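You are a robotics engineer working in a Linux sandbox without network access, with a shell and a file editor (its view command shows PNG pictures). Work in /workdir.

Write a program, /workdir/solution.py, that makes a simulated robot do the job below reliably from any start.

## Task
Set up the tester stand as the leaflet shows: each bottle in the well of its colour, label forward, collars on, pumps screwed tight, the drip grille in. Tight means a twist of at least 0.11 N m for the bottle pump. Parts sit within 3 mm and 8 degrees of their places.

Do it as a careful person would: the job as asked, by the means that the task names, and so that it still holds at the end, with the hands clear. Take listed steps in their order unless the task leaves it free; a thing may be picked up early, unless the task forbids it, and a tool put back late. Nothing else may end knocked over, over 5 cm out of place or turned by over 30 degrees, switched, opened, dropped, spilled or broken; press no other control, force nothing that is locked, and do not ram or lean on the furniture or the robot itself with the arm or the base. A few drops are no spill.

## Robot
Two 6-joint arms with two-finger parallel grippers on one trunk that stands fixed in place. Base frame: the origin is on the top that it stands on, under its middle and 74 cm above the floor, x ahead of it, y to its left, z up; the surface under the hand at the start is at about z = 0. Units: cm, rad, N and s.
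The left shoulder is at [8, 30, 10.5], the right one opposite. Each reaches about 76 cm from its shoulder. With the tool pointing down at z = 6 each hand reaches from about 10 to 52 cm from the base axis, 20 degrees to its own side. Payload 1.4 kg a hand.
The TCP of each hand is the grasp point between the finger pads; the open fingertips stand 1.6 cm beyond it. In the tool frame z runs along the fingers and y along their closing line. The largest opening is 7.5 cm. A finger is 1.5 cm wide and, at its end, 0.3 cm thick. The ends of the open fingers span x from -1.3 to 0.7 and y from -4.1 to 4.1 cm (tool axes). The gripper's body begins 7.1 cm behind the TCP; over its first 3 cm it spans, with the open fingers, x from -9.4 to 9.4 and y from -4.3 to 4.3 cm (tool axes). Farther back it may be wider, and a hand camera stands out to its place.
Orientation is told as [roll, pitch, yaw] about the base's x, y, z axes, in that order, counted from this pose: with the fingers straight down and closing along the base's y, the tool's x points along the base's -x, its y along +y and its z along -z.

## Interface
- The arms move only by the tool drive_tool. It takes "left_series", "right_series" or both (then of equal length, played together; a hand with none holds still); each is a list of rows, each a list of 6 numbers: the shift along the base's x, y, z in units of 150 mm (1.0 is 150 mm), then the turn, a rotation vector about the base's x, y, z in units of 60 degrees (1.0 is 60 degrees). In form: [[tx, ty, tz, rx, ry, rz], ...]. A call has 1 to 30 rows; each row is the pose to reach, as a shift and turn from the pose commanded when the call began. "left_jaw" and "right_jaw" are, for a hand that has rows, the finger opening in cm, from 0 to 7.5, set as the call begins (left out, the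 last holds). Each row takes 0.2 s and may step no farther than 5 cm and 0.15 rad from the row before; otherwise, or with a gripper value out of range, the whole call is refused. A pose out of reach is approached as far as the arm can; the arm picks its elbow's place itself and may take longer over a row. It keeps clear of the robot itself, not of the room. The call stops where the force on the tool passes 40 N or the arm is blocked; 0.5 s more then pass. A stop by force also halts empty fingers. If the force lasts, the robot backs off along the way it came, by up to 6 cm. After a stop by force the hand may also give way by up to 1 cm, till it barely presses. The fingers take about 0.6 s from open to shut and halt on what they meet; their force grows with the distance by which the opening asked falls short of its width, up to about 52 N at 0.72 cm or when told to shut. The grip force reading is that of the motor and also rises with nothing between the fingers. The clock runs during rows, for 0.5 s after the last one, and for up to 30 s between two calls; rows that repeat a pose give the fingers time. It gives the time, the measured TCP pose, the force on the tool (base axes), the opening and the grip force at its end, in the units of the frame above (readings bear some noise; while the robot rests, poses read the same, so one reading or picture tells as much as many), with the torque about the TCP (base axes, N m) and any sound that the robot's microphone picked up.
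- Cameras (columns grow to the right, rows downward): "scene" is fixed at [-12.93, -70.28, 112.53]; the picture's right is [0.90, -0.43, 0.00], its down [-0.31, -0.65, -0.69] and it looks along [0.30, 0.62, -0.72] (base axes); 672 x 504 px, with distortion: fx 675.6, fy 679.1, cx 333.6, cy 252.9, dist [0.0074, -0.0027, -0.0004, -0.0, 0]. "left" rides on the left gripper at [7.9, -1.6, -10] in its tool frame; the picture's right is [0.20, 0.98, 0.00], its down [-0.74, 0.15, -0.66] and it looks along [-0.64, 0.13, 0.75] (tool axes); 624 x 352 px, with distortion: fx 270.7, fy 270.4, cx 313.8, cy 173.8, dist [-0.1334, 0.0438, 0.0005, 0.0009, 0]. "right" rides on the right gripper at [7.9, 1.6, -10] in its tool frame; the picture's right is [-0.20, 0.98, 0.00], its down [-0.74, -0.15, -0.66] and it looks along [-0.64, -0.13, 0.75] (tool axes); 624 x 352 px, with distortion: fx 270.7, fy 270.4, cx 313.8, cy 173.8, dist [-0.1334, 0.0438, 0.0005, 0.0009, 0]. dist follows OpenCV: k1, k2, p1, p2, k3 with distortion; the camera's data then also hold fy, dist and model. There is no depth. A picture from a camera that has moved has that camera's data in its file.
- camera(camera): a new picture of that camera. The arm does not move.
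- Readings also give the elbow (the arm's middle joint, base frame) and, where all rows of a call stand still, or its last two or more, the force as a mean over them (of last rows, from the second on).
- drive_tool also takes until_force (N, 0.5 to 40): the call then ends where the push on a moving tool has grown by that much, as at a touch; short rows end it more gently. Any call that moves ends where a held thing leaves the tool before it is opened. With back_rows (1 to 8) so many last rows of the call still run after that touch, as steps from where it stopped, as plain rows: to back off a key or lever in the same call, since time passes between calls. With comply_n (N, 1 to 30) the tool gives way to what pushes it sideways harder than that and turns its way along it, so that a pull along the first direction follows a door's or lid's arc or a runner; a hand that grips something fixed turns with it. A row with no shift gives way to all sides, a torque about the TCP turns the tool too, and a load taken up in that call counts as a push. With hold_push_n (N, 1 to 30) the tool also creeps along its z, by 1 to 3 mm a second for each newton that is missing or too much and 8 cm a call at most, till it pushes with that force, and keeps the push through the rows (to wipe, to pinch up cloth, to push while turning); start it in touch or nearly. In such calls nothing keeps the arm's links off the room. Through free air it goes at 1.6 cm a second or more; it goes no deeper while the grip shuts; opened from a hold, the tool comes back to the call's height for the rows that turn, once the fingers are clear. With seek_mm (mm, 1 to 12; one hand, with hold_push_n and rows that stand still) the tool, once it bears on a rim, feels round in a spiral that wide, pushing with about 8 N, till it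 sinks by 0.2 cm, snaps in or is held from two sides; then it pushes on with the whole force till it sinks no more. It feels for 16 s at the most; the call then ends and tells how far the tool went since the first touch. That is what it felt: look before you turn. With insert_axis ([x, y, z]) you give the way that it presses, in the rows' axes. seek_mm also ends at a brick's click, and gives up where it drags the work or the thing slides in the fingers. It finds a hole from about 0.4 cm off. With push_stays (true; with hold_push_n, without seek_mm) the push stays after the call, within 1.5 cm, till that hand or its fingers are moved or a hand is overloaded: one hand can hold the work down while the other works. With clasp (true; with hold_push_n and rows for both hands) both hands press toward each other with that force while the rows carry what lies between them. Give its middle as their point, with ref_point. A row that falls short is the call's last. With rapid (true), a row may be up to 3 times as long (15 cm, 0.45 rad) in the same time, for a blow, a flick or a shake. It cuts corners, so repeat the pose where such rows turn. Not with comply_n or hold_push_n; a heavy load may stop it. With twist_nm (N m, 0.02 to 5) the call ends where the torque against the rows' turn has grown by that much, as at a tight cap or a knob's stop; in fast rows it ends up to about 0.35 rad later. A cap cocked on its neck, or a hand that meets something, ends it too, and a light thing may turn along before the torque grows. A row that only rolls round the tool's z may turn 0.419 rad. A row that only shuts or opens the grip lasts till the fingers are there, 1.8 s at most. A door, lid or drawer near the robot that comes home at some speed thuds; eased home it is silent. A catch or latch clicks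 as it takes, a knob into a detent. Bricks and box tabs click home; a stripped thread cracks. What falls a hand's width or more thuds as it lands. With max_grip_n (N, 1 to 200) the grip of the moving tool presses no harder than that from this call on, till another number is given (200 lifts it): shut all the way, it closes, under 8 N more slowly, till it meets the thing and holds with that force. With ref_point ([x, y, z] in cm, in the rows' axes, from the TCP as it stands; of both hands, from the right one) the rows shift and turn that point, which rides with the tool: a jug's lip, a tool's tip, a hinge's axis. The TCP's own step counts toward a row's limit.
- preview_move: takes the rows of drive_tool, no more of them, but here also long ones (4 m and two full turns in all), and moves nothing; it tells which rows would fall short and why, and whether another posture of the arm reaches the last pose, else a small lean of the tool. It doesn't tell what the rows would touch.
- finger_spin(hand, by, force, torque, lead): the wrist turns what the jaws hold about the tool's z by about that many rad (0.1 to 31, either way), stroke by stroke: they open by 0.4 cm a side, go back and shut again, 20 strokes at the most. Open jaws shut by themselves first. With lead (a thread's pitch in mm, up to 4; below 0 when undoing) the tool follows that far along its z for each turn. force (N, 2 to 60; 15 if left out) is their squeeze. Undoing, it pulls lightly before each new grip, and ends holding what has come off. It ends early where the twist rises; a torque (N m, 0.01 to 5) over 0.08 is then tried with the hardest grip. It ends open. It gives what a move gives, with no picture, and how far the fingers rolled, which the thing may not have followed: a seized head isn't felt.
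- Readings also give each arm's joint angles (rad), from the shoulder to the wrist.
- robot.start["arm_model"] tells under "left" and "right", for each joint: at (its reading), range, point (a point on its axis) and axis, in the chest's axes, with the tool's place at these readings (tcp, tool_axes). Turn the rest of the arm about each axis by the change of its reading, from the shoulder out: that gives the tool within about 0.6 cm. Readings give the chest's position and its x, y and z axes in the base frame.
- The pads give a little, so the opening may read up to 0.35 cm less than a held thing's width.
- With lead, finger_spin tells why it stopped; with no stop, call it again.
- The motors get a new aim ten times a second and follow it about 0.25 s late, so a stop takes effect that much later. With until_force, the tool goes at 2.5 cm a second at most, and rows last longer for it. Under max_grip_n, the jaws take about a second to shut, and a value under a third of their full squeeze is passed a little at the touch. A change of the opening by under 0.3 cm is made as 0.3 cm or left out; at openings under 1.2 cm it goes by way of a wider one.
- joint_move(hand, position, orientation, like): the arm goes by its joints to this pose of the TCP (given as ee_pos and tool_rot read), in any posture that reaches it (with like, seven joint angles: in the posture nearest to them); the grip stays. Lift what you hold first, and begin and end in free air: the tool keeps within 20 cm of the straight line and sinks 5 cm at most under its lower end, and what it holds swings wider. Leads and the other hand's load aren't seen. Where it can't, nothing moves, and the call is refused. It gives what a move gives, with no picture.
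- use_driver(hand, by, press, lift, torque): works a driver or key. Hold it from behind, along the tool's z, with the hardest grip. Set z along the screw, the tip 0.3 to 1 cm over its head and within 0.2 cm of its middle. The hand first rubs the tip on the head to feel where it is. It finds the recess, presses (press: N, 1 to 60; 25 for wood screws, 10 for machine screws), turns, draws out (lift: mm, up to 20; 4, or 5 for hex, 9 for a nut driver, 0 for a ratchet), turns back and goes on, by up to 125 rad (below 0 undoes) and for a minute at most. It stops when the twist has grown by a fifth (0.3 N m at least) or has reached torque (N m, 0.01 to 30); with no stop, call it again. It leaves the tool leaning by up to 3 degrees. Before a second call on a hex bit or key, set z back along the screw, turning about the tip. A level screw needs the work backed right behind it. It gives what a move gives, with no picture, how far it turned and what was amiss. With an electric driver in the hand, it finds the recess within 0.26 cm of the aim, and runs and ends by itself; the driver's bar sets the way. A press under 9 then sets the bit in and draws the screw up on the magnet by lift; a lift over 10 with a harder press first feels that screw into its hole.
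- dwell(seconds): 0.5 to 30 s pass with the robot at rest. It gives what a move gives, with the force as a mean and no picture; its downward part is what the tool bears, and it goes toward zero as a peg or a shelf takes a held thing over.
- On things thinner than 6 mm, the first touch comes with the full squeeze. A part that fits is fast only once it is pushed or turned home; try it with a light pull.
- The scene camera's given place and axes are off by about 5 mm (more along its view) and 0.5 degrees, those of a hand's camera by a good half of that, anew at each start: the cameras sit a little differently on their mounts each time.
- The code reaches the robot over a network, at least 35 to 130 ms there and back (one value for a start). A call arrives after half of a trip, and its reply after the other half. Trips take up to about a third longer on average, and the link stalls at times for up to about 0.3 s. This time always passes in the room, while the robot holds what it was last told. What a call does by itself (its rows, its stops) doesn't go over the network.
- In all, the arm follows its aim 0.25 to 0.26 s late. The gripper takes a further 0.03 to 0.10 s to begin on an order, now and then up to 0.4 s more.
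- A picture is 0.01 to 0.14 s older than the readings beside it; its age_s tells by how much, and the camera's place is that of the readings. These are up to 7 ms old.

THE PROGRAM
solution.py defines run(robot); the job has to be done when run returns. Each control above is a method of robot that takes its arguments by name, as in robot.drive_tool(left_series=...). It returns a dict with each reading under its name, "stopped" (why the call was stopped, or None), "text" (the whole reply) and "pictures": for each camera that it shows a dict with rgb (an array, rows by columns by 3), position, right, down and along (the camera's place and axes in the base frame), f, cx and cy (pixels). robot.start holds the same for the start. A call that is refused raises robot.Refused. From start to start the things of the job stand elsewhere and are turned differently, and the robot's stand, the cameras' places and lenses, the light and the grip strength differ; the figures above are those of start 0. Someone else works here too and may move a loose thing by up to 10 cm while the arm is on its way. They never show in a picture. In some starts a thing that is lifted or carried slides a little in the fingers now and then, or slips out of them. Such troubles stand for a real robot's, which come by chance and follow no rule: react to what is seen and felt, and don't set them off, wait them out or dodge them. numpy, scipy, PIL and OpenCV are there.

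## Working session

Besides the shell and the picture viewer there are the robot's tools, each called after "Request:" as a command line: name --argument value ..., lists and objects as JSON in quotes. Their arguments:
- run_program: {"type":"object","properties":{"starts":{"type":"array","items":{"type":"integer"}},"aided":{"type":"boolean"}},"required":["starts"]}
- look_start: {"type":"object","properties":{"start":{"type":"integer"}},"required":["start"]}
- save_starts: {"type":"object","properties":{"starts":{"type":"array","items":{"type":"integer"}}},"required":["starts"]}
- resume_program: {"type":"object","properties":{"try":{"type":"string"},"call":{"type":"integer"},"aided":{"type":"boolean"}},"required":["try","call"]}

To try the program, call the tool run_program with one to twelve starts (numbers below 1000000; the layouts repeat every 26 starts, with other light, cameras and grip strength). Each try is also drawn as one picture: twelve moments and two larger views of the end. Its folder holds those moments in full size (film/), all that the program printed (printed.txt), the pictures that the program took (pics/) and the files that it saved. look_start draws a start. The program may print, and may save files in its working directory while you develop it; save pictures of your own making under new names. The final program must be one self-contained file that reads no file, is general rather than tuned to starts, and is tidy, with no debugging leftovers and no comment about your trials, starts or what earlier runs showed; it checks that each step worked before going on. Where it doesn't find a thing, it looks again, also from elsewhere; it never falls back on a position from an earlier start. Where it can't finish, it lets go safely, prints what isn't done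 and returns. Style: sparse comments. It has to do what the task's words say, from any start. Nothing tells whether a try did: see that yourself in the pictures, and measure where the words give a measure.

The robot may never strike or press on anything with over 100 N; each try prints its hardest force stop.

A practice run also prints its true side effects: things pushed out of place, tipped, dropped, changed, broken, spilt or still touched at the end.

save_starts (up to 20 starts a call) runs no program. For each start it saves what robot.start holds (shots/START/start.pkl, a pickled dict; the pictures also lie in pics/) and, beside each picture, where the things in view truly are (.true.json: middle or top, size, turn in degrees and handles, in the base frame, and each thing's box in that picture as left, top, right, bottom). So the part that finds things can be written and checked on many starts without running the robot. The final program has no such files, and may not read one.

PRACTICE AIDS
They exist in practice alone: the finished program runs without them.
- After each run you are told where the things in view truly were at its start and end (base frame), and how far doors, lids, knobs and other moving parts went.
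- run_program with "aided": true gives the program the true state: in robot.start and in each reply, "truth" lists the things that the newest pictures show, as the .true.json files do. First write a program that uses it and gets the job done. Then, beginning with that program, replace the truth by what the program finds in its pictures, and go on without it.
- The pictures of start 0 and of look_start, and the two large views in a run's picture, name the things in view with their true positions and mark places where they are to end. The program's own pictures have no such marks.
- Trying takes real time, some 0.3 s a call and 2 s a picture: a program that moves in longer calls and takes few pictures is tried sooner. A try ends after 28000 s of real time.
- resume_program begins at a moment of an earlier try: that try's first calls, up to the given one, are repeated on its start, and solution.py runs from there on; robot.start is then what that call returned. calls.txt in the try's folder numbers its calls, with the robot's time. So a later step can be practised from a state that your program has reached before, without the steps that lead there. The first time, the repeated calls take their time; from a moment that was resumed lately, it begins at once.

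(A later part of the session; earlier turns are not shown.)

```bash
cd /workdir/dev; cat p4.py
```

```text
# ---------------------------------------------------------------- keeping clear

FAR = 4.0
MAST = np.array([(0, 0, 2, 6.0)] + [(-0.25 * z, 0, z, 4.0) for z in range(6, 60, 5)])


def distance_to(solid, points):
    d = np.abs((points - solid.frame[:3, 3]) @ solid.frame[:3, :3]) - solid.half
    x, y = d[..., 0] + solid.radius, d[..., 1] + solid.radius
    side = np.hypot(np.maximum(x, 0), np.maximum(y, 0)) + np.minimum(np.maximum(x, y), 0) - solid.radius
    return np.hypot(np.maximum(side, 0), np.maximum(d[..., 2], 0)) + np.minimum(np.maximum(side, d[..., 2]), 0)


class Room:
    """What one arm has to keep clear of: things, and the balls of the mast and the other arm."""

    def __init__(self, hand, things, balls, ground=0.0):
        self.hand, self.balls, self.ground = hand, balls, ground
        self.solids = [(solid, thing.MARGIN * (k == 0)) for thing in things for k, solid in enumerate(thing.solids())]

    def gaps(self, balls):
        """For each set of balls, the least distance to anything but the table, up to FAR."""
        shape, balls = balls.shape[:-1], balls.reshape(-1, 4)
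        gaps = np.full(len(balls), FAR)
        low, high = (balls[:, :3] - balls[:, 3:] - FAR).T.copy(), (balls[:, :3] + balls[:, 3:] + FAR).T.copy()

        def near(centre, size):
            a, b = centre - size, centre + size
            k = np.flatnonzero((low[2] < b[2]) & (low[1] < b[1]) & (high[1] > a[1]))
            return k[(low[0, k] < b[0]) & (high[0, k] > a[0])]

        for solid, margin in self.solids:
            k = near(solid.frame[:3, 3], np.abs(solid.frame[:3, :3]) @ solid.half)
            if len(k):
                gaps[k] = np.minimum(gaps[k], distance_to(solid, balls[k, :3]) - balls[k, 3] - margin)
        for group in self.balls:
            a, b = (group[:, :3] - group[:, 3:]).min(0), (group[:, :3] + group[:, 3:]).max(0)
            k = near((a + b) / 2, (b - a) / 2)
            if len(k):
                gaps[k] = np.minimum(gaps[k], (cdist(balls[k, :3], group[:, :3]) - group[:, 3]).min(1) - balls[k, 3])
        return gaps.reshape(shape).min(-1)

    def clearance(self, q, at_tool, table=0.0):
        """The arm's least distance to the room and to itself; the table counts as that much farther unless it is hit."""
        if not len(q):
            return np.zeros(0)
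        balls = arm_balls(self.hand, q, at_tool)
        own = sum(map(len, LINK_BALLS.values()))
        hand = balls[:, own:]
        column = np.hypot(norm(hand[..., :2] - BASES[self.hand][:2]), np.maximum(hand[..., 2] - 12, 0)) - 7.3 - hand[..., 3]
        folded = norm(hand[:, ::3, None, :3] - balls[:, None, :8, :3]) - hand[:, ::3, None, 3] - balls[:, None, :8, 3]
        tip = forward(self.hand, q)[:, None, :3, 3]
        balls[..., 3] += 0.04 * np.clip(norm(balls[..., :3] - tip) - 3, 0, 25)
        floor = (balls[:, own - 5:, 2] - balls[:, own - 5:, 3]).min(1) - self.ground
        return np.min([self.gaps(balls), floor + table * (floor > -0.05), column.min(1), folded.min((1, 2)) + 0.5], 0)


def travel(a, b):
    """Roughly how many rows it takes from one posture to another."""
    return norm((b - a) * (11, 10, 9, 7, 7, 6))


def route(room, start, goal, at_tool, pool, upright=None):
    """Postures that lead clear of the room from start to goal, high up where that is no long way round."""
    hand = room.hand
    ends = room.clearance(np.array([start, goal]), at_tool, 0.5)

    def between(a, b):
        return a + (b - a) * np.linspace(0, 1, 3 + int(2.2 * travel(a, b)))[:, None]

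    def passable(q):
        tools = forward(hand, q)
        grown = [gap - 0.25 + 0.12 * travel(end, q) for gap, end in zip(ends, (start, goal))]
        good = room.clearance(q, at_tool, 0.5) >= np.minimum(2.2, np.minimum(*grown))
        return good if upright is None else good & (tools[:, 2, :3] @ upright[0] > math.cos(upright[1]))

    raised = [end + (0, -lift, bend, pitch, 0, 0) for end in (start, goal)
              for lift, bend, pitch in ((0.12, 0, 0.1), (0.25, 0, 0.1), (0.3, -0.15, 0.1), (0.45, 0.1, 0.1), (0.5, -0.2, 0.2))]
    raised += [(a + b) / 2 for a, b in zip(raised[:5], raised[5:])]
    nearest = pool[np.argsort(travel(start, pool) + travel(goal, pool))]
    for count in (6, 60, 160):
        nodes = np.r_[raised, nearest[:3 * count:3]]
        nodes = nodes[slack(nodes) > 0.1]
        nodes = np.r_[[start, goal], nodes[passable(nodes)] if len(nodes) else nodes]
        heights = [carry(forward(hand, nodes[:, None] * share + nodes * (1 - share)), at_tool[::9, :3])[..., 2].min(-1)
                   for share in (0.17, 0.5, 0.83)]
        cost = travel(nodes[:, None], nodes) * (1 + 0.15 * np.clip(13 - np.array(heights), 0, 13).mean(0)) + 3
        known = set()
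        for _ in range(40 + count):
            before = dijkstra(cost, indices=0, return_predecessors=True)[1]
            if before[1] < 0:
                break
            way = [1]
            while way[0]:
                way.insert(0, before[way[0]])
            for a, b in zip(way, way[1:]):
                if (a, b) not in known and not passable(between(nodes[a], nodes[b])).all():
                    cost[a, b] = cost[b, a] = np.inf
                    break
                known.add((a, b))
            else:
                return nodes[way[1:]]
    return None


# ---------------------------------------------------------------- driving an arm

class Trouble(Exception):
    """A step did not work; it is looked at and tried anew."""


class HemmedIn(Trouble):
    def __init__(self, arm):
        super().__init__(f"the {arm.hand} arm finds no free way")
        self.arm = arm


class Arm:
    """Joint angles are true ones unless they are called readings; the aim is what the motors are reckoned to be told."""

    def __init__(self, robot, hand, calibration):
        self.robot, self.hand, self.calibration = robot, hand, calibration
        self.read(robot.start)
        self.aim, self.lost, self.sharp, self.setbacks = self.reading.copy(), True, 1.0, 0
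        self.load, self.grip, self.seized, self.span = None, np.eye(4), np.eye(4), 0.0
        self.error, self.parked = np.eye(4), False

    def read(self, reply):
        self.reply, hand = reply, self.hand
        self.shown = pose(reply[hand + "_ee_pos"], Rotation.from_euler("xyz", reply[hand + "_tool_rot"]).as_matrix() @ TOOL_DOWN)
        self.reading = inverse(hand, self.shown)[0]
        joints = joints_read(hand, reply[hand + "_joint angles"])
        if np.abs(self.reading - joints).max() > 0.02:
            self.reading = joints
        self.width = reply[hand + "_gripper_width"]

    @property
    def zeros(self):
        return self.calibration.zeros(self.hand)

    @property
    def q(self):
        return self.reading + self.zeros

    @property
    def tool(self):
        return self.error @ forward(self.hand, self.q)

    def solve(self, tools):
        return inverse(self.hand, tools, self.zeros)

    def balls(self, width=None):
        balls = gripper_balls(self.hand, self.width if width is None else width)
        if self.load is None:
            return balls
        return np.r_[balls, np.c_[carry(self.grip, self.load.skin), np.zeros(len(self.load.skin))]]

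    def friction(self, q):
        """How far each joint stays behind its aim; the shoulder's share grows with the weight that it bears."""
        frames = links(self.hand, q)
        lever = sum(share * norm(frames[k][..., :2, 3] - BASES[self.hand][:2]) for k, share in ((2, 0.18), (3, 0.36), (5, 0.36), (6, 0.1)))
        out = np.tile([0.0055, 0, 0.014, 0.0125, 0.0145, 0.012], (len(q), 1))
        out[:, 1] = 0.0008 * np.maximum(lever - 4, 6)
        return out

    def send(self, aims, jaw=None, **options):
        aims = list(np.clip(aims, LOWER + 0.003, UPPER - 0.003))
        chain, k = [self.aim] + aims, 0
        while k < len(chain) - 1:
            step = displacement(*forward(self.hand, chain[k:k + 2]))
            if norm(step[:3]) > 4.9 or norm(step[3:]) > 0.147:
                chain.insert(k + 1, (chain[k] + chain[k + 1]) / 2)
            else:
                k += 1
        if jaw is not None:
            options[self.hand + "_jaw"] = float(np.clip(jaw, 0, 7.5))
        for part in np.array_split(chain[1:], (len(chain) + 28) // 30):
            rows = displacement(forward(self.hand, self.aim), forward(self.hand, part)) / np.repeat([15, PI / 3], 3)
            self.read(self.robot.drive_tool(**{self.hand + "_series": rows.tolist()}, **options))
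            self.aim = part[-1]
            if self.reply["stopped"]:
                self.aim, self.lost = self.reading.copy(), True
                return self.reply["stopped"]
        return None

    def lead(self, path):
        """The aims for a path of postures: past each by what the joints' friction takes."""
        path = np.array(path) - self.zeros
        senses, sense = [], np.zeros(6)
        for step in np.diff(np.r_[[self.reading], path], axis=0):
            sense = np.where(np.abs(step) > 0.0012 / min(len(path), 4), np.sign(step), sense)
            senses.append(sense)
        return path + self.friction(path) * np.array(senses), sense

    def follow(self, path, free=True, **options):
        """Drives through postures, one a row; in free air, where it ends tells what the aim truly is."""
        aims, sense = self.lead(path)
        stopped = self.send(np.r_[aims, aims[-1:]], **options)
        if stopped:
            raise Trouble(f"the {self.hand} arm was stopped: {stopped}")
        if free:
            lag, friction = self.aim - self.reading, self.friction(self.reading[None])[0]
            short = np.where(sense != 0, lag - friction * sense, lag - np.clip(lag, -friction, friction))
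            self.aim = self.aim - short * np.where(self.lost | (np.abs(short) > 0.011), 0.9, 0.45)
            self.lost = False

    def glide(self, postures, pace=1.0, **options):
        path = [self.q]
        for q in postures:
            tools = forward(self.hand, path[-1] + (q - path[-1]) * np.linspace(0, 1, 9)[:, None])
            steps = displacement(tools[:-1], tools[1:])
            rows = 8 * max(norm(steps[:, :3]).max() / 4.6, norm(steps[:, 3:]).max() / 0.138)
            rows = max(rows, np.abs(q - path[-1]).max() / 0.2) / pace
            path += list(np.linspace(path[-1], q, 2 + int(rows))[1:]) + [q]
        self.follow(path[1:-1], **options)

    def line(self, tool, speed=8.0, **options):
        """Drives straight to a pose of the tool, at that many cm a second."""
        step = displacement(self.tool, tool)
        rows = 1 + int(5 * max(norm(step[:3]), 20 * norm(step[3:])) / speed)
        path, margin = self.solve(inv(self.error) @ blend(self.tool, tool, np.arange(1, rows + 1) / rows))
        if margin.min() < -0.03:
            raise Trouble(f"the {self.hand} arm can't reach so far")
        self.follow(path, **options)

    def miss(self, tool, marks, weights=(1, 1, 0.4)):
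        """How far the worst of some points of the tool is from where that pose has it."""
        return norm((carry(self.tool, marks) - carry(tool, marks)) * weights).max()

    def settle(self, tool, within, marks=np.outer([-3, 1], EZ), weights=(1, 1, 0.4)):
        for _ in range(4):
            if self.miss(tool, marks, weights) < within:
                break
            self.line(tool)

    def jaws(self, width, force=200):
        if self.send([self.aim], width, max_grip_n=force):
            raise Trouble(f"the {self.hand} fingers were stopped")

    def let_go(self, width):
        self.load = None
        if self.send([self.aim], width, max_grip_n=200):
            self.jaws(width)
        self.aim, self.lost = self.reading.copy(), True
```

```bash
cd /workdir/dev; cat p6.py p7.py
```

```text
# ---------------------------------------------------------------- the robot in its room

def posture_pool(hand, count=2500):
    """Postures spread over the space above the table, with the tool between straight down and level."""
    random = np.random.default_rng(1)
    swing, out, z, turn = (random.uniform(*ends, 12 * count) for ends in ((-2.4, 2.4), (12, 62), (14, 36), (-2.1, 2.1)))
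    swing *= np.where(np.arange(len(swing)) % 2, 1.0, 0.6)
    lean = np.c_[random.normal(0, 0.35, len(z)), -random.uniform(-0.45, 1.15, len(z)), 0 * z]
    tools = hinge(2, swing, BASES[hand] * (1, 1, 0)) @ pose(np.c_[out, 0 * z, z], rot(lean) @ leaning(turn, 0 * z))
    q, margin = inverse(hand, tools)
    return q[margin > 0.14][:count]


def has_flats(thing, grip):
    """Whether the pads lie on flat sides of the thing, not on a round part."""
    return isinstance(thing, Grille) or (isinstance(thing, Bottle) and point(inv(grip), PADS)[2] < Bottle.SHOULDER)


def squeezed(thing, grip):
    """The thing's pose in the tool's frame once the pads have centred it and squared it up."""
    closing = grip[1, :3] * (1, 1, 0)
    closing = closing * (np.abs(closing) == np.abs(closing).max()) if has_flats(thing, grip) else closing
    grip = turned(grip, np.cross(grip[:3, :3] @ unit(closing), EY), PADS)
    return shifted(grip, -grip[1, 3] * EY)


def in_grip(thing, tool, grip, slide):
    """How a held thing may lie otherwise than thought: it slides along the pads, swings between them, spins."""
    place = tool @ grip
    arm = place[:3, 3] - point(tool, PADS)
    skew = 0.008 + 0.08 * slide * isinstance(thing, Pump)
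    sizes = np.array([slide, 0.05, slide, skew, 0.25 * slide, skew])
    spin = 0 if has_flats(thing, grip) or isinstance(thing, Collar) else 0.03 + 0.2 * slide
    ways = [np.r_[axis, 0, 0, 0] for axis in tool[:3, :3].T] + [np.r_[np.cross(axis, arm), axis] for axis in tool[:3, :3].T]
    ways = np.c_[np.array(ways).T * sizes, np.r_[0, 0, 0, spin * place[:3, 2]]]
    return ways @ ways.T


class Rig:
    """The arms and cameras, and what is known of the things round them."""

    def __init__(self, robot):
        self.robot, self.calibration = robot, Calibration({})
        self.arms = {hand: Arm(robot, hand, self.calibration) for hand in HANDS}
        self.pools = {hand: posture_pool(hand) for hand in HANDS}
        self.stand, self.fixtures, self.things = None, [], []
        for camera, data in robot.start["pictures"].items():
            mount = Picture(data).given
            self.calibration.given[camera] = inv(self.arms[camera].shown) @ mount if camera in HANDS else mount

    def other(self, arm):
        return self.arms["right" if arm.hand == "left" else "left"]

    def standing(self, *without):
        held = [arm.load for arm in self.arms.values()]
        return [t for t in [self.stand] + self.fixtures + self.things if t and t not in held and t not in without]

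    def seated(self, kind):
        return [thing for thing in self.things if isinstance(thing, kind) and thing.seated]

    def room(self, arm, *without, alone=False):
        other = self.other(arm)
        balls = [MAST, np.array([(*BASES[other.hand][:2], z, 6.5) for z in (3, 11)])]
        if not alone:
            balls.append(arm_balls(other.hand, other.q, other.balls()[::2] + (0, 0, 0, 1.2)))
        all_bottles_known = sum(isinstance(thing, Bottle) and thing.merit > 1 for thing in self.things) == len(COLOURS)
        return Room(arm.hand, self.standing(*without), balls, 0.0 if all_bottles_known or alone else 10.3)

    def covers(self, *without):
        held = [s for arm in self.arms.values() if arm.load and arm.load not in without for s in arm.load.solids(arm.tool @ arm.grip)]
        return Covers([s for thing in self.standing(*without) if thing.sure for s in thing.solids()] + held)

    def develop(self, camera, data):
        picture, arm = Picture(data, camera), self.arms.get(camera)
        if arm:
            reading, _ = inverse(camera, picture.given @ inv(self.calibration.given[camera]))
            arm.reading = reading if np.abs(reading - arm.reading).max() < 0.02 else arm.reading
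            picture.q, picture.width, picture.pose = arm.reading, arm.width, self.calibration.mount(camera)
            for cloud in finger_clouds(arm.width):
                picture.hide(cloud, 3)
            picture.hidden[296:] = picture.hidden[282:, 170:450] = 1
        picture.pose = self.calibration.camera(camera, picture.q)
        picture.hide_balls(MAST, 1)
        for each in self.arms.values():
            picture.hide(corners(block(5, 5, 0, 11, 5, flat(*BASES[each.hand][:2]))), 1)
            balls = arm_balls(each.hand, each.q, gripper_balls(each.hand, each.width)[-24:])
            picture.hide_balls(balls[:8] if each is arm else balls, 2)
            if each is not arm:
                for cloud in finger_clouds(each.width):
                    picture.hide(carry(each.tool, cloud), 4)
        return picture

    def offset_of(self, bottle, picture, spread):
        """How far off its place a seated bottle's neck seems in the picture, going by its neighbours and the collars too."""
        parts = [(part, self.covers(part)) for part in self.standing()
                 if part.seated and isinstance(part, (Bottle, Collar)) and picture.shows(picture.project(carry(part.pose, part.skin))).any()]
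        neck = bottle.pose @ pose(10.5 * EZ)

        def draw(edges):
            for part, covers in parts:
                edges.include(part.draw, inv(neck) @ part.pose, 1.0 if part is bottle else 0.4,
                              lambda eye, points: ~covers.block(point(neck, eye), carry(neck, points)))

        best = None
        for start in shifted(neck, np.outer([0, 1, -1], 1.2 * spread * EZ)):
            fit = Fit(draw, start, [picture], np.repeat([spread, 0.005], 3), (9, 5, 3, 2, 2), neck)
            best = fit if best is None or fit.support > 1.05 * best.support else best
            if best.quality > 0.7:
                break
        return (best.pose - neck)[:3, 3] * (best.quality > 0.35 and best.support > 12)

    def look(self, camera, bottle=None):
        """A new picture; where it shows the stand, or that seated bottle, it tells where the camera and its hand truly are."""
        picture, arm = self.develop(camera, self.robot.camera(camera=camera)["pictures"][camera]), self.arms.get(camera)
        placed = self.stand and self.calibration.see_stand(picture, self.stand.draw, self.covers(self.stand))
        if placed:
            shift, self.stand.pose = self.calibration.stand() @ inv(self.stand.pose), self.calibration.stand()
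            for thing in self.standing(self.stand):
                thing.pose = shift @ thing.pose
        if arm:
            reckoned = picture.pose[:3, 3]
            picture.pose = picture.pose if placed else arm.error @ picture.pose
            if bottle:
                drift = picture.pose[:3, 3] - self.offset_of(bottle, picture, 0.15 if placed else 0.35) - reckoned
                picture.pose = pose(reckoned + unit(drift) * min(norm(drift), 0.8), picture.pose[:3, :3])
            picture.tool = picture.pose @ inv(self.calibration.mount(camera))
            arm.error = picture.tool @ inv(forward(camera, arm.q))
        return picture

    def see_load(self, arm, picture):
        """Finds how the held thing lies in the hand, where it may have slid or swung; tells whether it was seen there."""
        thing, tool, covers = arm.load, picture.tool, self.covers(arm.load)
        thing.pose = tool @ arm.grip

        def fit(grip, slide, reaches):
            return Fit(thing.draw, tool @ grip, [picture], in_grip(thing, tool, grip, slide), np.minimum(reaches, thing.FINEST), covers=covers)

        def worth(fit):
            """A pump that is tilted toward the camera looks much like one that is tilted away."""
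            return fit.support - 50 * isinstance(thing, Pump) * angle_between(fit.pose[:3, 2], (tool @ arm.seized)[:3, 2])

        best, starts = fit(arm.seized, 0.07, (4, 3, 2, 2)), [arm.seized]
        if best.quality < 0.85 * arm.sharp:
            swing, down = min(0.45, 3 / norm(thing.skin).max()), -tool[2, :3] * (1, 0, 1)
            starts = [shifted(turned(arm.seized, swing * share * EY, PADS), slide * down)
                      for share, slide in grid([-1, -0.5, 0, 0.5, 1], [0, 0.7, 1.5][:2 + isinstance(thing, Bottle)])]
            if isinstance(thing, Grille):
                starts = [squeezed(thing, inv(tool) @ align_grille(picture, tool @ start)) for start in starts[::2]]
        other = max((fit(start, 0.35, (12, 7, 4, 3, 2)) for start in starts), key=worth)
        moved = worth(other) > 1.1 * best.support + 2 and other.quality > 0.4
        if moved:
            best, grip = other, inv(tool) @ other.pose
            arm.seized = grip if isinstance(thing, Pump) else squeezed(thing, grip)
        seen = best.quality > 0.3 and best.support > 8
        if seen and moved and isinstance(thing, Grille):
            shift = pose((count_slots(picture, best.pose, covers) or 0) * EX)
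            if abs(shift[0, 3]) < 3:
                best.pose, arm.seized = best.pose @ shift, arm.seized @ shift
        if seen:
            arm.grip, arm.sharp = inv(tool) @ best.pose, best.quality if moved else max(best.quality, 0.9 * arm.sharp)
        thing.pose = tool @ arm.grip
        return seen

    def go(self, arm, goal, jaw=None, upright=None):
        """Takes the arm to a posture, clear of everything, with the other arm out of the way."""
        self.park(self.other(arm))
        self.steer(arm, goal, jaw, upright)

    def steer(self, arm, goal, jaw=None, upright=None):
        balls = arm.balls() if jaw is None or abs(jaw - arm.width) < 1 else np.r_[finger_balls(jaw)[::2], arm.balls()]
        way = route(self.room(arm), arm.q, goal, balls, self.pools[arm.hand], upright)
        if way is None:
            raise HemmedIn(arm)
        arm.error, arm.parked = np.eye(4), False
        arm.glide(way, jaw=jaw)

    def resting(self, arm, swing):
        outward = hinge(2, swing * np.sign(BASES[arm.hand][1]), BASES[arm.hand] * (1, 1, 0))
        return arm.solve(outward @ pose((25, 0, 21), leaning([0], [0.3])[0]))[0]

    def park(self, arm):
        if not arm.parked:
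            postures = np.array([self.resting(arm, swing) for swing in (0.8, 1.2, 0.4, 1.6)])
            self.steer(arm, postures[self.room(arm).clearance(postures, arm.balls()).round(1).argmax()])
            arm.parked = True


# ---------------------------------------------------------------- keeping track of the things

JITTER = np.diag(np.square([0.25, 0.25, 0.18, 0.012, 0.012, 0.02]))
LEGIBLE = 0.35


class Lookout(Rig):
    """Finds the things, and finds them again when they have moved. A thing is sure once it was seen well from near."""

    def __init__(self, robot):
        super().__init__(robot)
        self.random, self.blanks = np.random.default_rng(0), {}
        self.tags = np.zeros((4, 4))
        self.cells, self.scanned, self.bare = np.zeros((0, 3)), np.zeros(0), 0.0

    def of_kind(self, kind, colour=None):
        return [thing for thing in self.things if isinstance(thing, kind) and colour in (None, thing.colour)]

    def missing(self):
        wanted = [(Bottle, colour, 1) for colour in COLOURS] + [(Collar, None, 4), (Pump, None, 4), (Grille, None, 1)]
        return [(kind, colour) for kind, colour, count in wanted if sum(t.sure for t in self.of_kind(kind, colour)) < count]

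    def on_table(self, points):
        """Whether points lie on the table round the stand, where an arm can get at them."""
        x, y, _ = carry(inv(self.stand.pose), points).T
        out = np.min([norm(points[:, :2] - base[:2]) for base in BASES.values()], 0)
        return (np.abs(x + 4) < 60) & (np.abs(y + 4) < 34) & (out > 7) & (out < 80) & (norm(points[:, :2]) > 6)

    def is_bare(self, points):
        """Whether the table itself has been seen all round under points."""
        bare = cv2.erode(cv2.morphologyEx(self.bare, cv2.MORPH_CLOSE, np.ones((5, 5))), np.ones((7, 7)))
        return sample(bare, (points[..., :2] - AREA[0])[..., ::-1]) > 0.7

    def floors(self, picture, uv, z):
        """The points seen at a pixel that are z above the table or above the stand's top."""
        spots = [picture.on_level(uv, z + level)[0] for level in (0, Stand.TOP)]
        low, high = [(np.abs(point(inv(self.stand.pose), p)[:2]) < (Stand.LENGTH, Stand.DEPTH)).all() for p in spots]
        return spots[1:] if low else spots if high else spots[:1]

    def in_view(self, picture, thing):
        marks = carry(thing.pose, thing.skin)
        return np.mean(picture.shows(picture.project(marks)) & ~self.covers(thing).block(picture.pose[:3, 3], marks))

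    def unexplained(self, picture, kind):
        mask = picture.hidden.copy()
        clouds = [corners(s) for t in self.standing() if t.sure and isinstance(t, (kind, Leaflet)) for s in t.solids()]
        clouds += [corners(s) for arm in self.arms.values() if arm.load for s in arm.load.solids(arm.tool @ arm.grip)]
        if kind in (Bottle, Collar):
            clouds.append(carry(self.stand.pose, grid([-15, 15], [-0.9, 0.2], [Stand.TOP])))
            if point(inv(self.stand.pose), picture.pose[:3, 3])[1] < -Stand.DEPTH:
                clouds.append(carry(self.stand.pose, grid([-16, 16], [-Stand.DEPTH], [0, Stand.TOP])))
        for cloud in clouds:
            picture.hide(cloud, 2, mask)
        return mask < 0.5

    def candidates(self, picture, kind, colour):
        """Things of one kind, fitted to what is still unexplained in the picture."""
        covers = self.covers()
        for starts, spread in GUESSES[kind](picture, self.unexplained(picture, kind), colour, self.floors):
            thing = kind(starts[0], colour)
            if self.on_table(thing.centre[None])[0] and self.in_view(picture, thing) > 0.15:
                fit = fit_thing(thing, picture, starts, spread, 1.8 if kind is Bottle else 0.9, covers)
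                thing.pose, thing.spread = fit.pose, fit.covariance
                thing.merit = fit.quality ** 2 * fit.share * thing.odds(fit.pose) * min(picture.scale(thing.centre), 14)
                if fit.quality > (0.2 if kind is Grille else 0.38) and fit.support > 6:
                    yield thing, fit

    def judge(self, thing, fit, picture):
        """Reads a bottle's label or a pump's spout, and tells whether the picture leaves no doubt about the thing."""
        scale = picture.scale(thing.centre)
        if isinstance(thing, Pump) and scale > 11 and fit.quality > 0.4:
            turn = spout_turn(picture, thing.pose, [t for t in self.of_kind(Pump) if t.sure and norm(t.centre - thing.centre) > 2.5])
            if abs(turn) > 0.35:
                other = Fit(thing.draw, thing.pose @ flat(0, 0, turn), [picture], thing.spread + JITTER, (3, 2, 2), covers=self.covers(thing))
                thing.pose = other.pose if other.support > fit.support + 5 else thing.pose
        if isinstance(thing, Bottle) and scale > 6.5 and fit.quality > 0.5:
            thing.label += label_evidence(picture, thing, self.covers(thing))
            if thing.label < 0:
                thing.pose, thing.label = thing.pose @ flat(0, 0, PI), -thing.label
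        if isinstance(thing, Grille):
            return fit.quality > 0.55 and fit.share > 0.4 and scale > 7 and count_slots(picture, thing.pose, self.covers(thing)) == 0
        eased = 0.04 * min(len(thing.views), 3)
        return (fit.quality > 0.58 - eased and fit.share > 0.6 - 1.5 * eased and scale > 9 - 12 * eased
                and (thing.label > LEGIBLE or len(thing.views) > 2 or not isinstance(thing, Bottle)))

    def discover(self, picture, kind, colour):
        found = sorted(self.candidates(picture, kind, colour), key=lambda item: -item[0].merit)
        stale = [old for old in self.of_kind(kind, colour) if not old.sure]
        apart = {Grille: 15.0, Bottle: 5.0}.get(kind, 2.8)
        for thing, fit in found:
            rivals = [old for old in self.of_kind(kind, colour) if norm(old.centre - thing.centre) < apart]
            if any(old not in stale for old in rivals):
                continue
            stale = [old for old in stale if old not in rivals]
            for old in rivals:
                if isinstance(thing, Bottle) and old.pose[:3, 0] @ thing.pose[:3, 0] < 0:
                    thing.pose = thing.pose @ flat(0, 0, PI)
                thing.views, thing.failures, thing.tried = old.views, old.failures, old.tried
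                thing.label = old.label * (abs(old.pose[:3, 0] @ thing.pose[:3, 0]) > 0.85)
            thing.sure = self.judge(thing, fit, picture) and (kind, colour) in self.missing()
            if thing.sure or all(thing.merit > 0.8 * old.merit for old in rivals):
                self.things = [old for old in self.things if old not in rivals] + [thing]
        for old in stale:
            if picture.camera != "scene" and picture.scale(old.centre) > 6 and self.in_view(picture, old) > 0.7:
                old.merit *= 0.3
        keep = (kind, colour) in self.missing()
        self.things = [t for t in self.things if t.sure or t not in self.of_kind(kind, colour) or (keep and t.merit > 0.15)]

    def refit(self, thing, picture, slack=1.0):
        """Fits a known thing anew; None where the picture shows too little of it."""
        if self.in_view(picture, thing) < 0.2:
            return None
        starts = [thing.pose] + ([align_grille(picture, thing.pose, 0.6)] if isinstance(thing, Grille) else [])
        fit = fit_thing(thing, picture, starts, thing.spread + slack ** 2 * JITTER, 0.5 + 0.3 * slack, self.covers(thing), thing.pose)
        return fit if fit.share > 0.2 and fit.expected > 10 else None

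    def check(self, thing, picture):
        """Follows a sure thing in a new picture; tells whether it was seen where it should be."""
        scale = picture.scale(thing.centre)
        if picture.camera == "scene":
            fit = self.refit(thing, picture, 2.0)
        else:
            fit = self.refit(thing, picture) if scale > 7 else None
        if fit is None:
            return False
        if fit.quality > 0.42 and fit.strain < 5:
            if scale > 8 and picture.camera != "scene" and fit.share > 0.3:
                thing.pose, thing.spread = fit.pose, fit.covariance
                self.judge(thing, fit, picture)
            return True
        if fit.share > 0.5 and (scale > 9 or fit.quality < (0.03 if isinstance(thing, Grille) else 0.2)):
            self.doubt(thing)
        return False

    def doubt(self, thing):
        """The thing may have moved: it is looked for anew, beginning round its last place."""
        thing.sure, thing.seated, thing.merit, thing.label, thing.views = False, False, 1.5, 0.0, []
        self.scanned *= np.where(norm(self.cells - thing.centre) < 16, 0.0, 0.8)

    def notice(self, picture):
        """Brings all that is known up to date with a picture; gives the things that it confirms."""
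        confirmed = [t for t in self.standing(self.stand, *self.fixtures) if t.sure and not t.seated and self.check(t, picture)]
        for kind, colour in self.missing():
            self.discover(picture, kind, colour)
        eye = picture.pose[:3, 3]
        seen = picture.shows(picture.project(self.cells)) & ~self.covers().block(eye, self.cells)
        sharpness = np.minimum(picture.scale(self.cells) * np.sqrt(np.abs(unit(eye - self.cells)[:, 2])) / 7, 1)
        self.scanned = np.maximum(self.scanned, seen * sharpness * (0.6 if picture.camera == "scene" else 1))
        xs, ys, uv = from_above(picture, 1.0, 0.0)
        hidden = self.covers().block(eye, grid(xs, ys, [0])).reshape(uv.shape[:2]) | ~picture.shows(uv)
        self.bare = np.maximum(self.bare, sample(picture.mask("table"), uv) * ~hidden, dtype=np.float32)
        for fixture in self.fixtures:
            if isinstance(fixture, (Rack, Leaflet)) and picture.camera != "scene" and picture.scale(fixture.centre) > 5:
                fit = fit_thing(fixture, picture, [fixture.pose], fixture.spread + JITTER * 0.2, 2.0, self.covers(fixture))
                if fit.quality > 0.45 and fit.support > 15:
                    fixture.pose, fixture.spread = flat(*fit.pose[:2, 3], yaw_of(fit.pose)), fit.covariance + JITTER * 0.5
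        return confirmed

    def best_view(self, arms, points, gain, avoid=()):
        """The arm and posture whose picture gains most; gain(scales, directions) rates each point from each posture."""
        options = []
        for arm in arms:
            pool, blank = self.pools[arm.hand], self.blanks[arm.hand]
            pool = pool[self.random.random(len(pool)) < min(1.0, 150 / len(points) + 0.2)]
            cameras = forward(arm.hand, pool) @ self.calibration.mount(arm.hand)
            local = carry(inv(cameras), points)
            scales = blank.focal[0] / norm(local) * blank.shows(blank.lens(local))
            directions = unit(cameras[:, None, :3, 3] - points)
            effort = 1 + travel(arm.q, pool) / 45 + 0.25 * (not self.other(arm).parked)
            for q in avoid:
                effort *= 1 + 3 * np.exp(-0.5 * (norm(pool - q) / 0.7) ** 2)
            gains = gain(scales, directions) / effort[:, None]
            best = np.argsort(-gains.sum(1))[:90]
            best = best[self.room(arm).clearance(pool[best], arm.balls(7.5)) > 2.3][:25]
            options += [(gains[k], cameras[k, :3, 3], arm, pool[k]) for k in best]
        covers = Covers([s for t in self.standing() if t.sure and not isinstance(t, Collar) for s in t.solids()])
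        worth = [gains[~covers.block(eye, points)].sum() for gains, eye, _, _ in options]
        if not options or max(worth) <= 0:
            raise Trouble("no free place to look from")
        return options[int(np.argmax(worth))][2:]

    def look_from(self, arm, q):
        self.go(arm, q, 7.5)
        picture = self.look(arm.hand)
        return picture, self.notice(picture)

    def look_for(self, kinds):
        """One more picture, from where it helps most with unsure things of these kinds and with unseen table."""
        lacking = [(kind, colour) for kind, colour in self.missing() if kind in kinds]
        unsure = [t for t in self.things if not t.sure and (type(t), t.colour) in lacking]
        unsure = sorted(unsure, key=lambda t: -t.merit * 0.6 ** len(t.views))[:14]
        marks = [carry(t.pose, t.skin[np.linspace(0, len(t.skin) - 1, 6).astype(int)] * 1.15) + 0.4 * EZ for t in unsure]
        if self.scanned.mean() > 0.85:
            self.scanned *= 0.4

        def gain(scales, directions):
            gains = np.zeros(scales.shape)
            for k, thing in enumerate(unsure):
                own = slice(6 * k, 6 * k + 6)
                way = directions[:, own].mean(1)
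                appeal = min(thing.merit, 2.0) * 0.6 ** len(thing.views) * (0.3 + (scales[:, own] > 0).mean(1) ** 3)
                for earlier in thing.views:
                    appeal = appeal * np.minimum(0.15 + angle_between(way, earlier), 1)
                if isinstance(thing, Bottle):
                    appeal = appeal * (0.3 + np.minimum(1.4 * np.abs(way @ thing.pose[:3, 1]), 0.7))
                gains[:, own] = appeal[:, None] * np.clip((scales[:, own] - 5) / 6, 0, 1) ** 2
            rest = slice(6 * len(unsure), None)
            sharpness = np.minimum(scales[:, rest] * np.sqrt(np.abs(directions[:, rest, 2])) / 7, 1)
            gains[:, rest] = 0.06 * np.maximum(sharpness - self.scanned, 0) * (1.2 - self.scanned)
            return gains

        arm, q = self.best_view(self.arms.values(), np.concatenate(marks + [self.cells]), gain)
        self.go(arm, q, 7.5)
        picture = self.look(arm.hand)
        for thing in unsure:
            if picture.scale(thing.centre) > 6 and picture.shows(picture.project(thing.centre)):
                thing.views.append(unit(picture.pose[:3, 3] - thing.centre))
        self.notice(picture)

    def search(self, *kinds, pictures=30):
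        """Looks round until all things of these kinds are sure."""
        for _ in range(pictures):
            if not any(kind in kinds for kind, _ in self.missing()):
                return True
            self.look_for(kinds)
        return False

    def find_stand(self):
        fits = []
        for swings in ((0.8, 0.8), (1.6, 1.6), (0.0, 0.0), (1.6, 0.0), (0.0, 1.6)):
            for arm, swing in zip(self.arms.values(), swings):
                arm.glide([self.resting(arm, 0.0), self.resting(arm, swing)], jaw=7.5)
                arm.parked = swing == 0.8
            picture = self.look("scene")
            guesses = guess_stands(picture)
            fits.append(fit_thing(Stand(guesses[0]), picture, guesses, (2, 2, 0.8, 0.009, 0.009, 0.06), 1.5))
            if fits[-1].quality > 0.42 and fits[-1].share > 0.8:
                break
        fit = max(fits, key=lambda fit: fit.quality * fit.share)
        if fit.quality * fit.share < 0.2:
            raise Trouble("the stand is not in sight")
        self.stand = Stand(flat(*fit.pose[:2, 3], yaw_of(fit.pose)))
        self.stand.sure, self.calibration.origin = True, self.stand.pose

    def read_tags(self, picture):
        """Notes the colours of the tags in front of the wells; the wells get theirs once three are plain."""
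        uv = picture.project(carry(self.stand.pose, Stand.TAGS[:, None] + grid([-1.5, -0.5, 0.5, 1.5], [0], [0])))
        self.tags += [(sample(picture.mask(colour), uv) * picture.shows(uv)).mean(1) for colour in COLOURS]
        order = max(itertools.permutations(range(4)), key=lambda order: self.tags[order, range(4)].sum())
        if (self.tags[order, range(4)] > 0.6 * self.tags.sum(0) + 0.2).sum() >= 3:
            self.stand.colours = [COLOURS[k] for k in order]

    def get_bearings(self):
        """Finds the stand and what is round it, and learns how the cameras sit on the hands."""
        fingers = {hand: [self.develop(hand, self.robot.start["pictures"][hand])] for hand in HANDS}
        self.find_stand()
        for hand in HANDS:
            fingers[hand].append(self.develop(hand, self.robot.camera(camera=hand)["pictures"][hand]))
            self.calibration.see_fingers(hand, fingers[hand])
            blank = self.blanks[hand] = fingers[hand][1]
            blank.hidden, blank.pose = np.zeros_like(blank.hidden), self.calibration.mount(hand)
            blank.hidden[:8], blank.hidden[290:], blank.hidden[:, :10], blank.hidden[:, -10:] = 1, 1, 1, 1
            for cloud in finger_clouds(7.5):
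                blank.hide(cloud, 8)
        cells = grid(*(np.arange(*ends, 3.5) for ends in AREA.T), [1.2])
        scene, at = self.look("scene"), self.stand.pose
        leaflet, rack = Leaflet(at), Rack(at @ Rack.BESIDE_STAND)
        starts = [at @ flat(x, y, 0.03) for x in np.arange(-14, 23, 4) for y in (27, 30, 33)]
        fit = fit_thing(leaflet, scene, starts, (3, 2, 0.1, 0.003, 0.003, 0.08), 3)
        leaflet.pose, leaflet.spread = fit.pose, np.diag(np.square((1.5, 1.5, 0.1, 0.003, 0.003, 0.03)))
        rack.spread = np.diag(np.square((0.4, 0.4, 0.1, 0.003, 0.003, 0.01)))
        self.fixtures = [leaflet, rack, Wall(at @ flat(0, max((inv(at) @ fit.pose)[1, 3], 30) + 11)), Cartons(at @ Cartons.BESIDE_STAND)]
        for fixture in self.fixtures:
            fixture.sure = True
        inside = np.min([distance_to(s, cells) for t in self.fixtures for s in t.solids()], 0) < 0.5
        cells[distance_to(self.stand.solids()[0], cells) < 0, 2] += Stand.TOP
        self.cells = cells[self.on_table(cells) & ~inside]
        self.scanned = np.zeros(len(self.cells))
        self.notice(scene)

    def calibrate_both(self):
        for arm in sorted(self.arms.values(), key=lambda arm: norm(BASES[arm.hand] - self.stand.pose[:3, 3])):
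            self.calibrate(arm)
        if "tag" in self.stand.colours:
            raise Trouble("the colours of the wells can't be read")

    def calibrate(self, arm):
        marks = np.r_[Stand.TAGS, Stand.TAGS, grid([-16, 16], [-6, 6], [Stand.TOP])] + 0.3 * EZ
        visited = []
        while len(visited) < 8 and (sum(s[0] == arm.hand for s in self.calibration.sightings) < 4 or "tag" in self.stand.colours):
            _, q = self.best_view([arm], carry(self.stand.pose, marks), lambda scales, directions: np.minimum(scales, 11)
                                  * np.minimum(directions[..., 2], 0.7), visited)
            visited.append(q)
            self.read_tags(self.look_from(arm, q)[0])
            if len(visited) == 2:
                self.notice(self.look("scene"))
```

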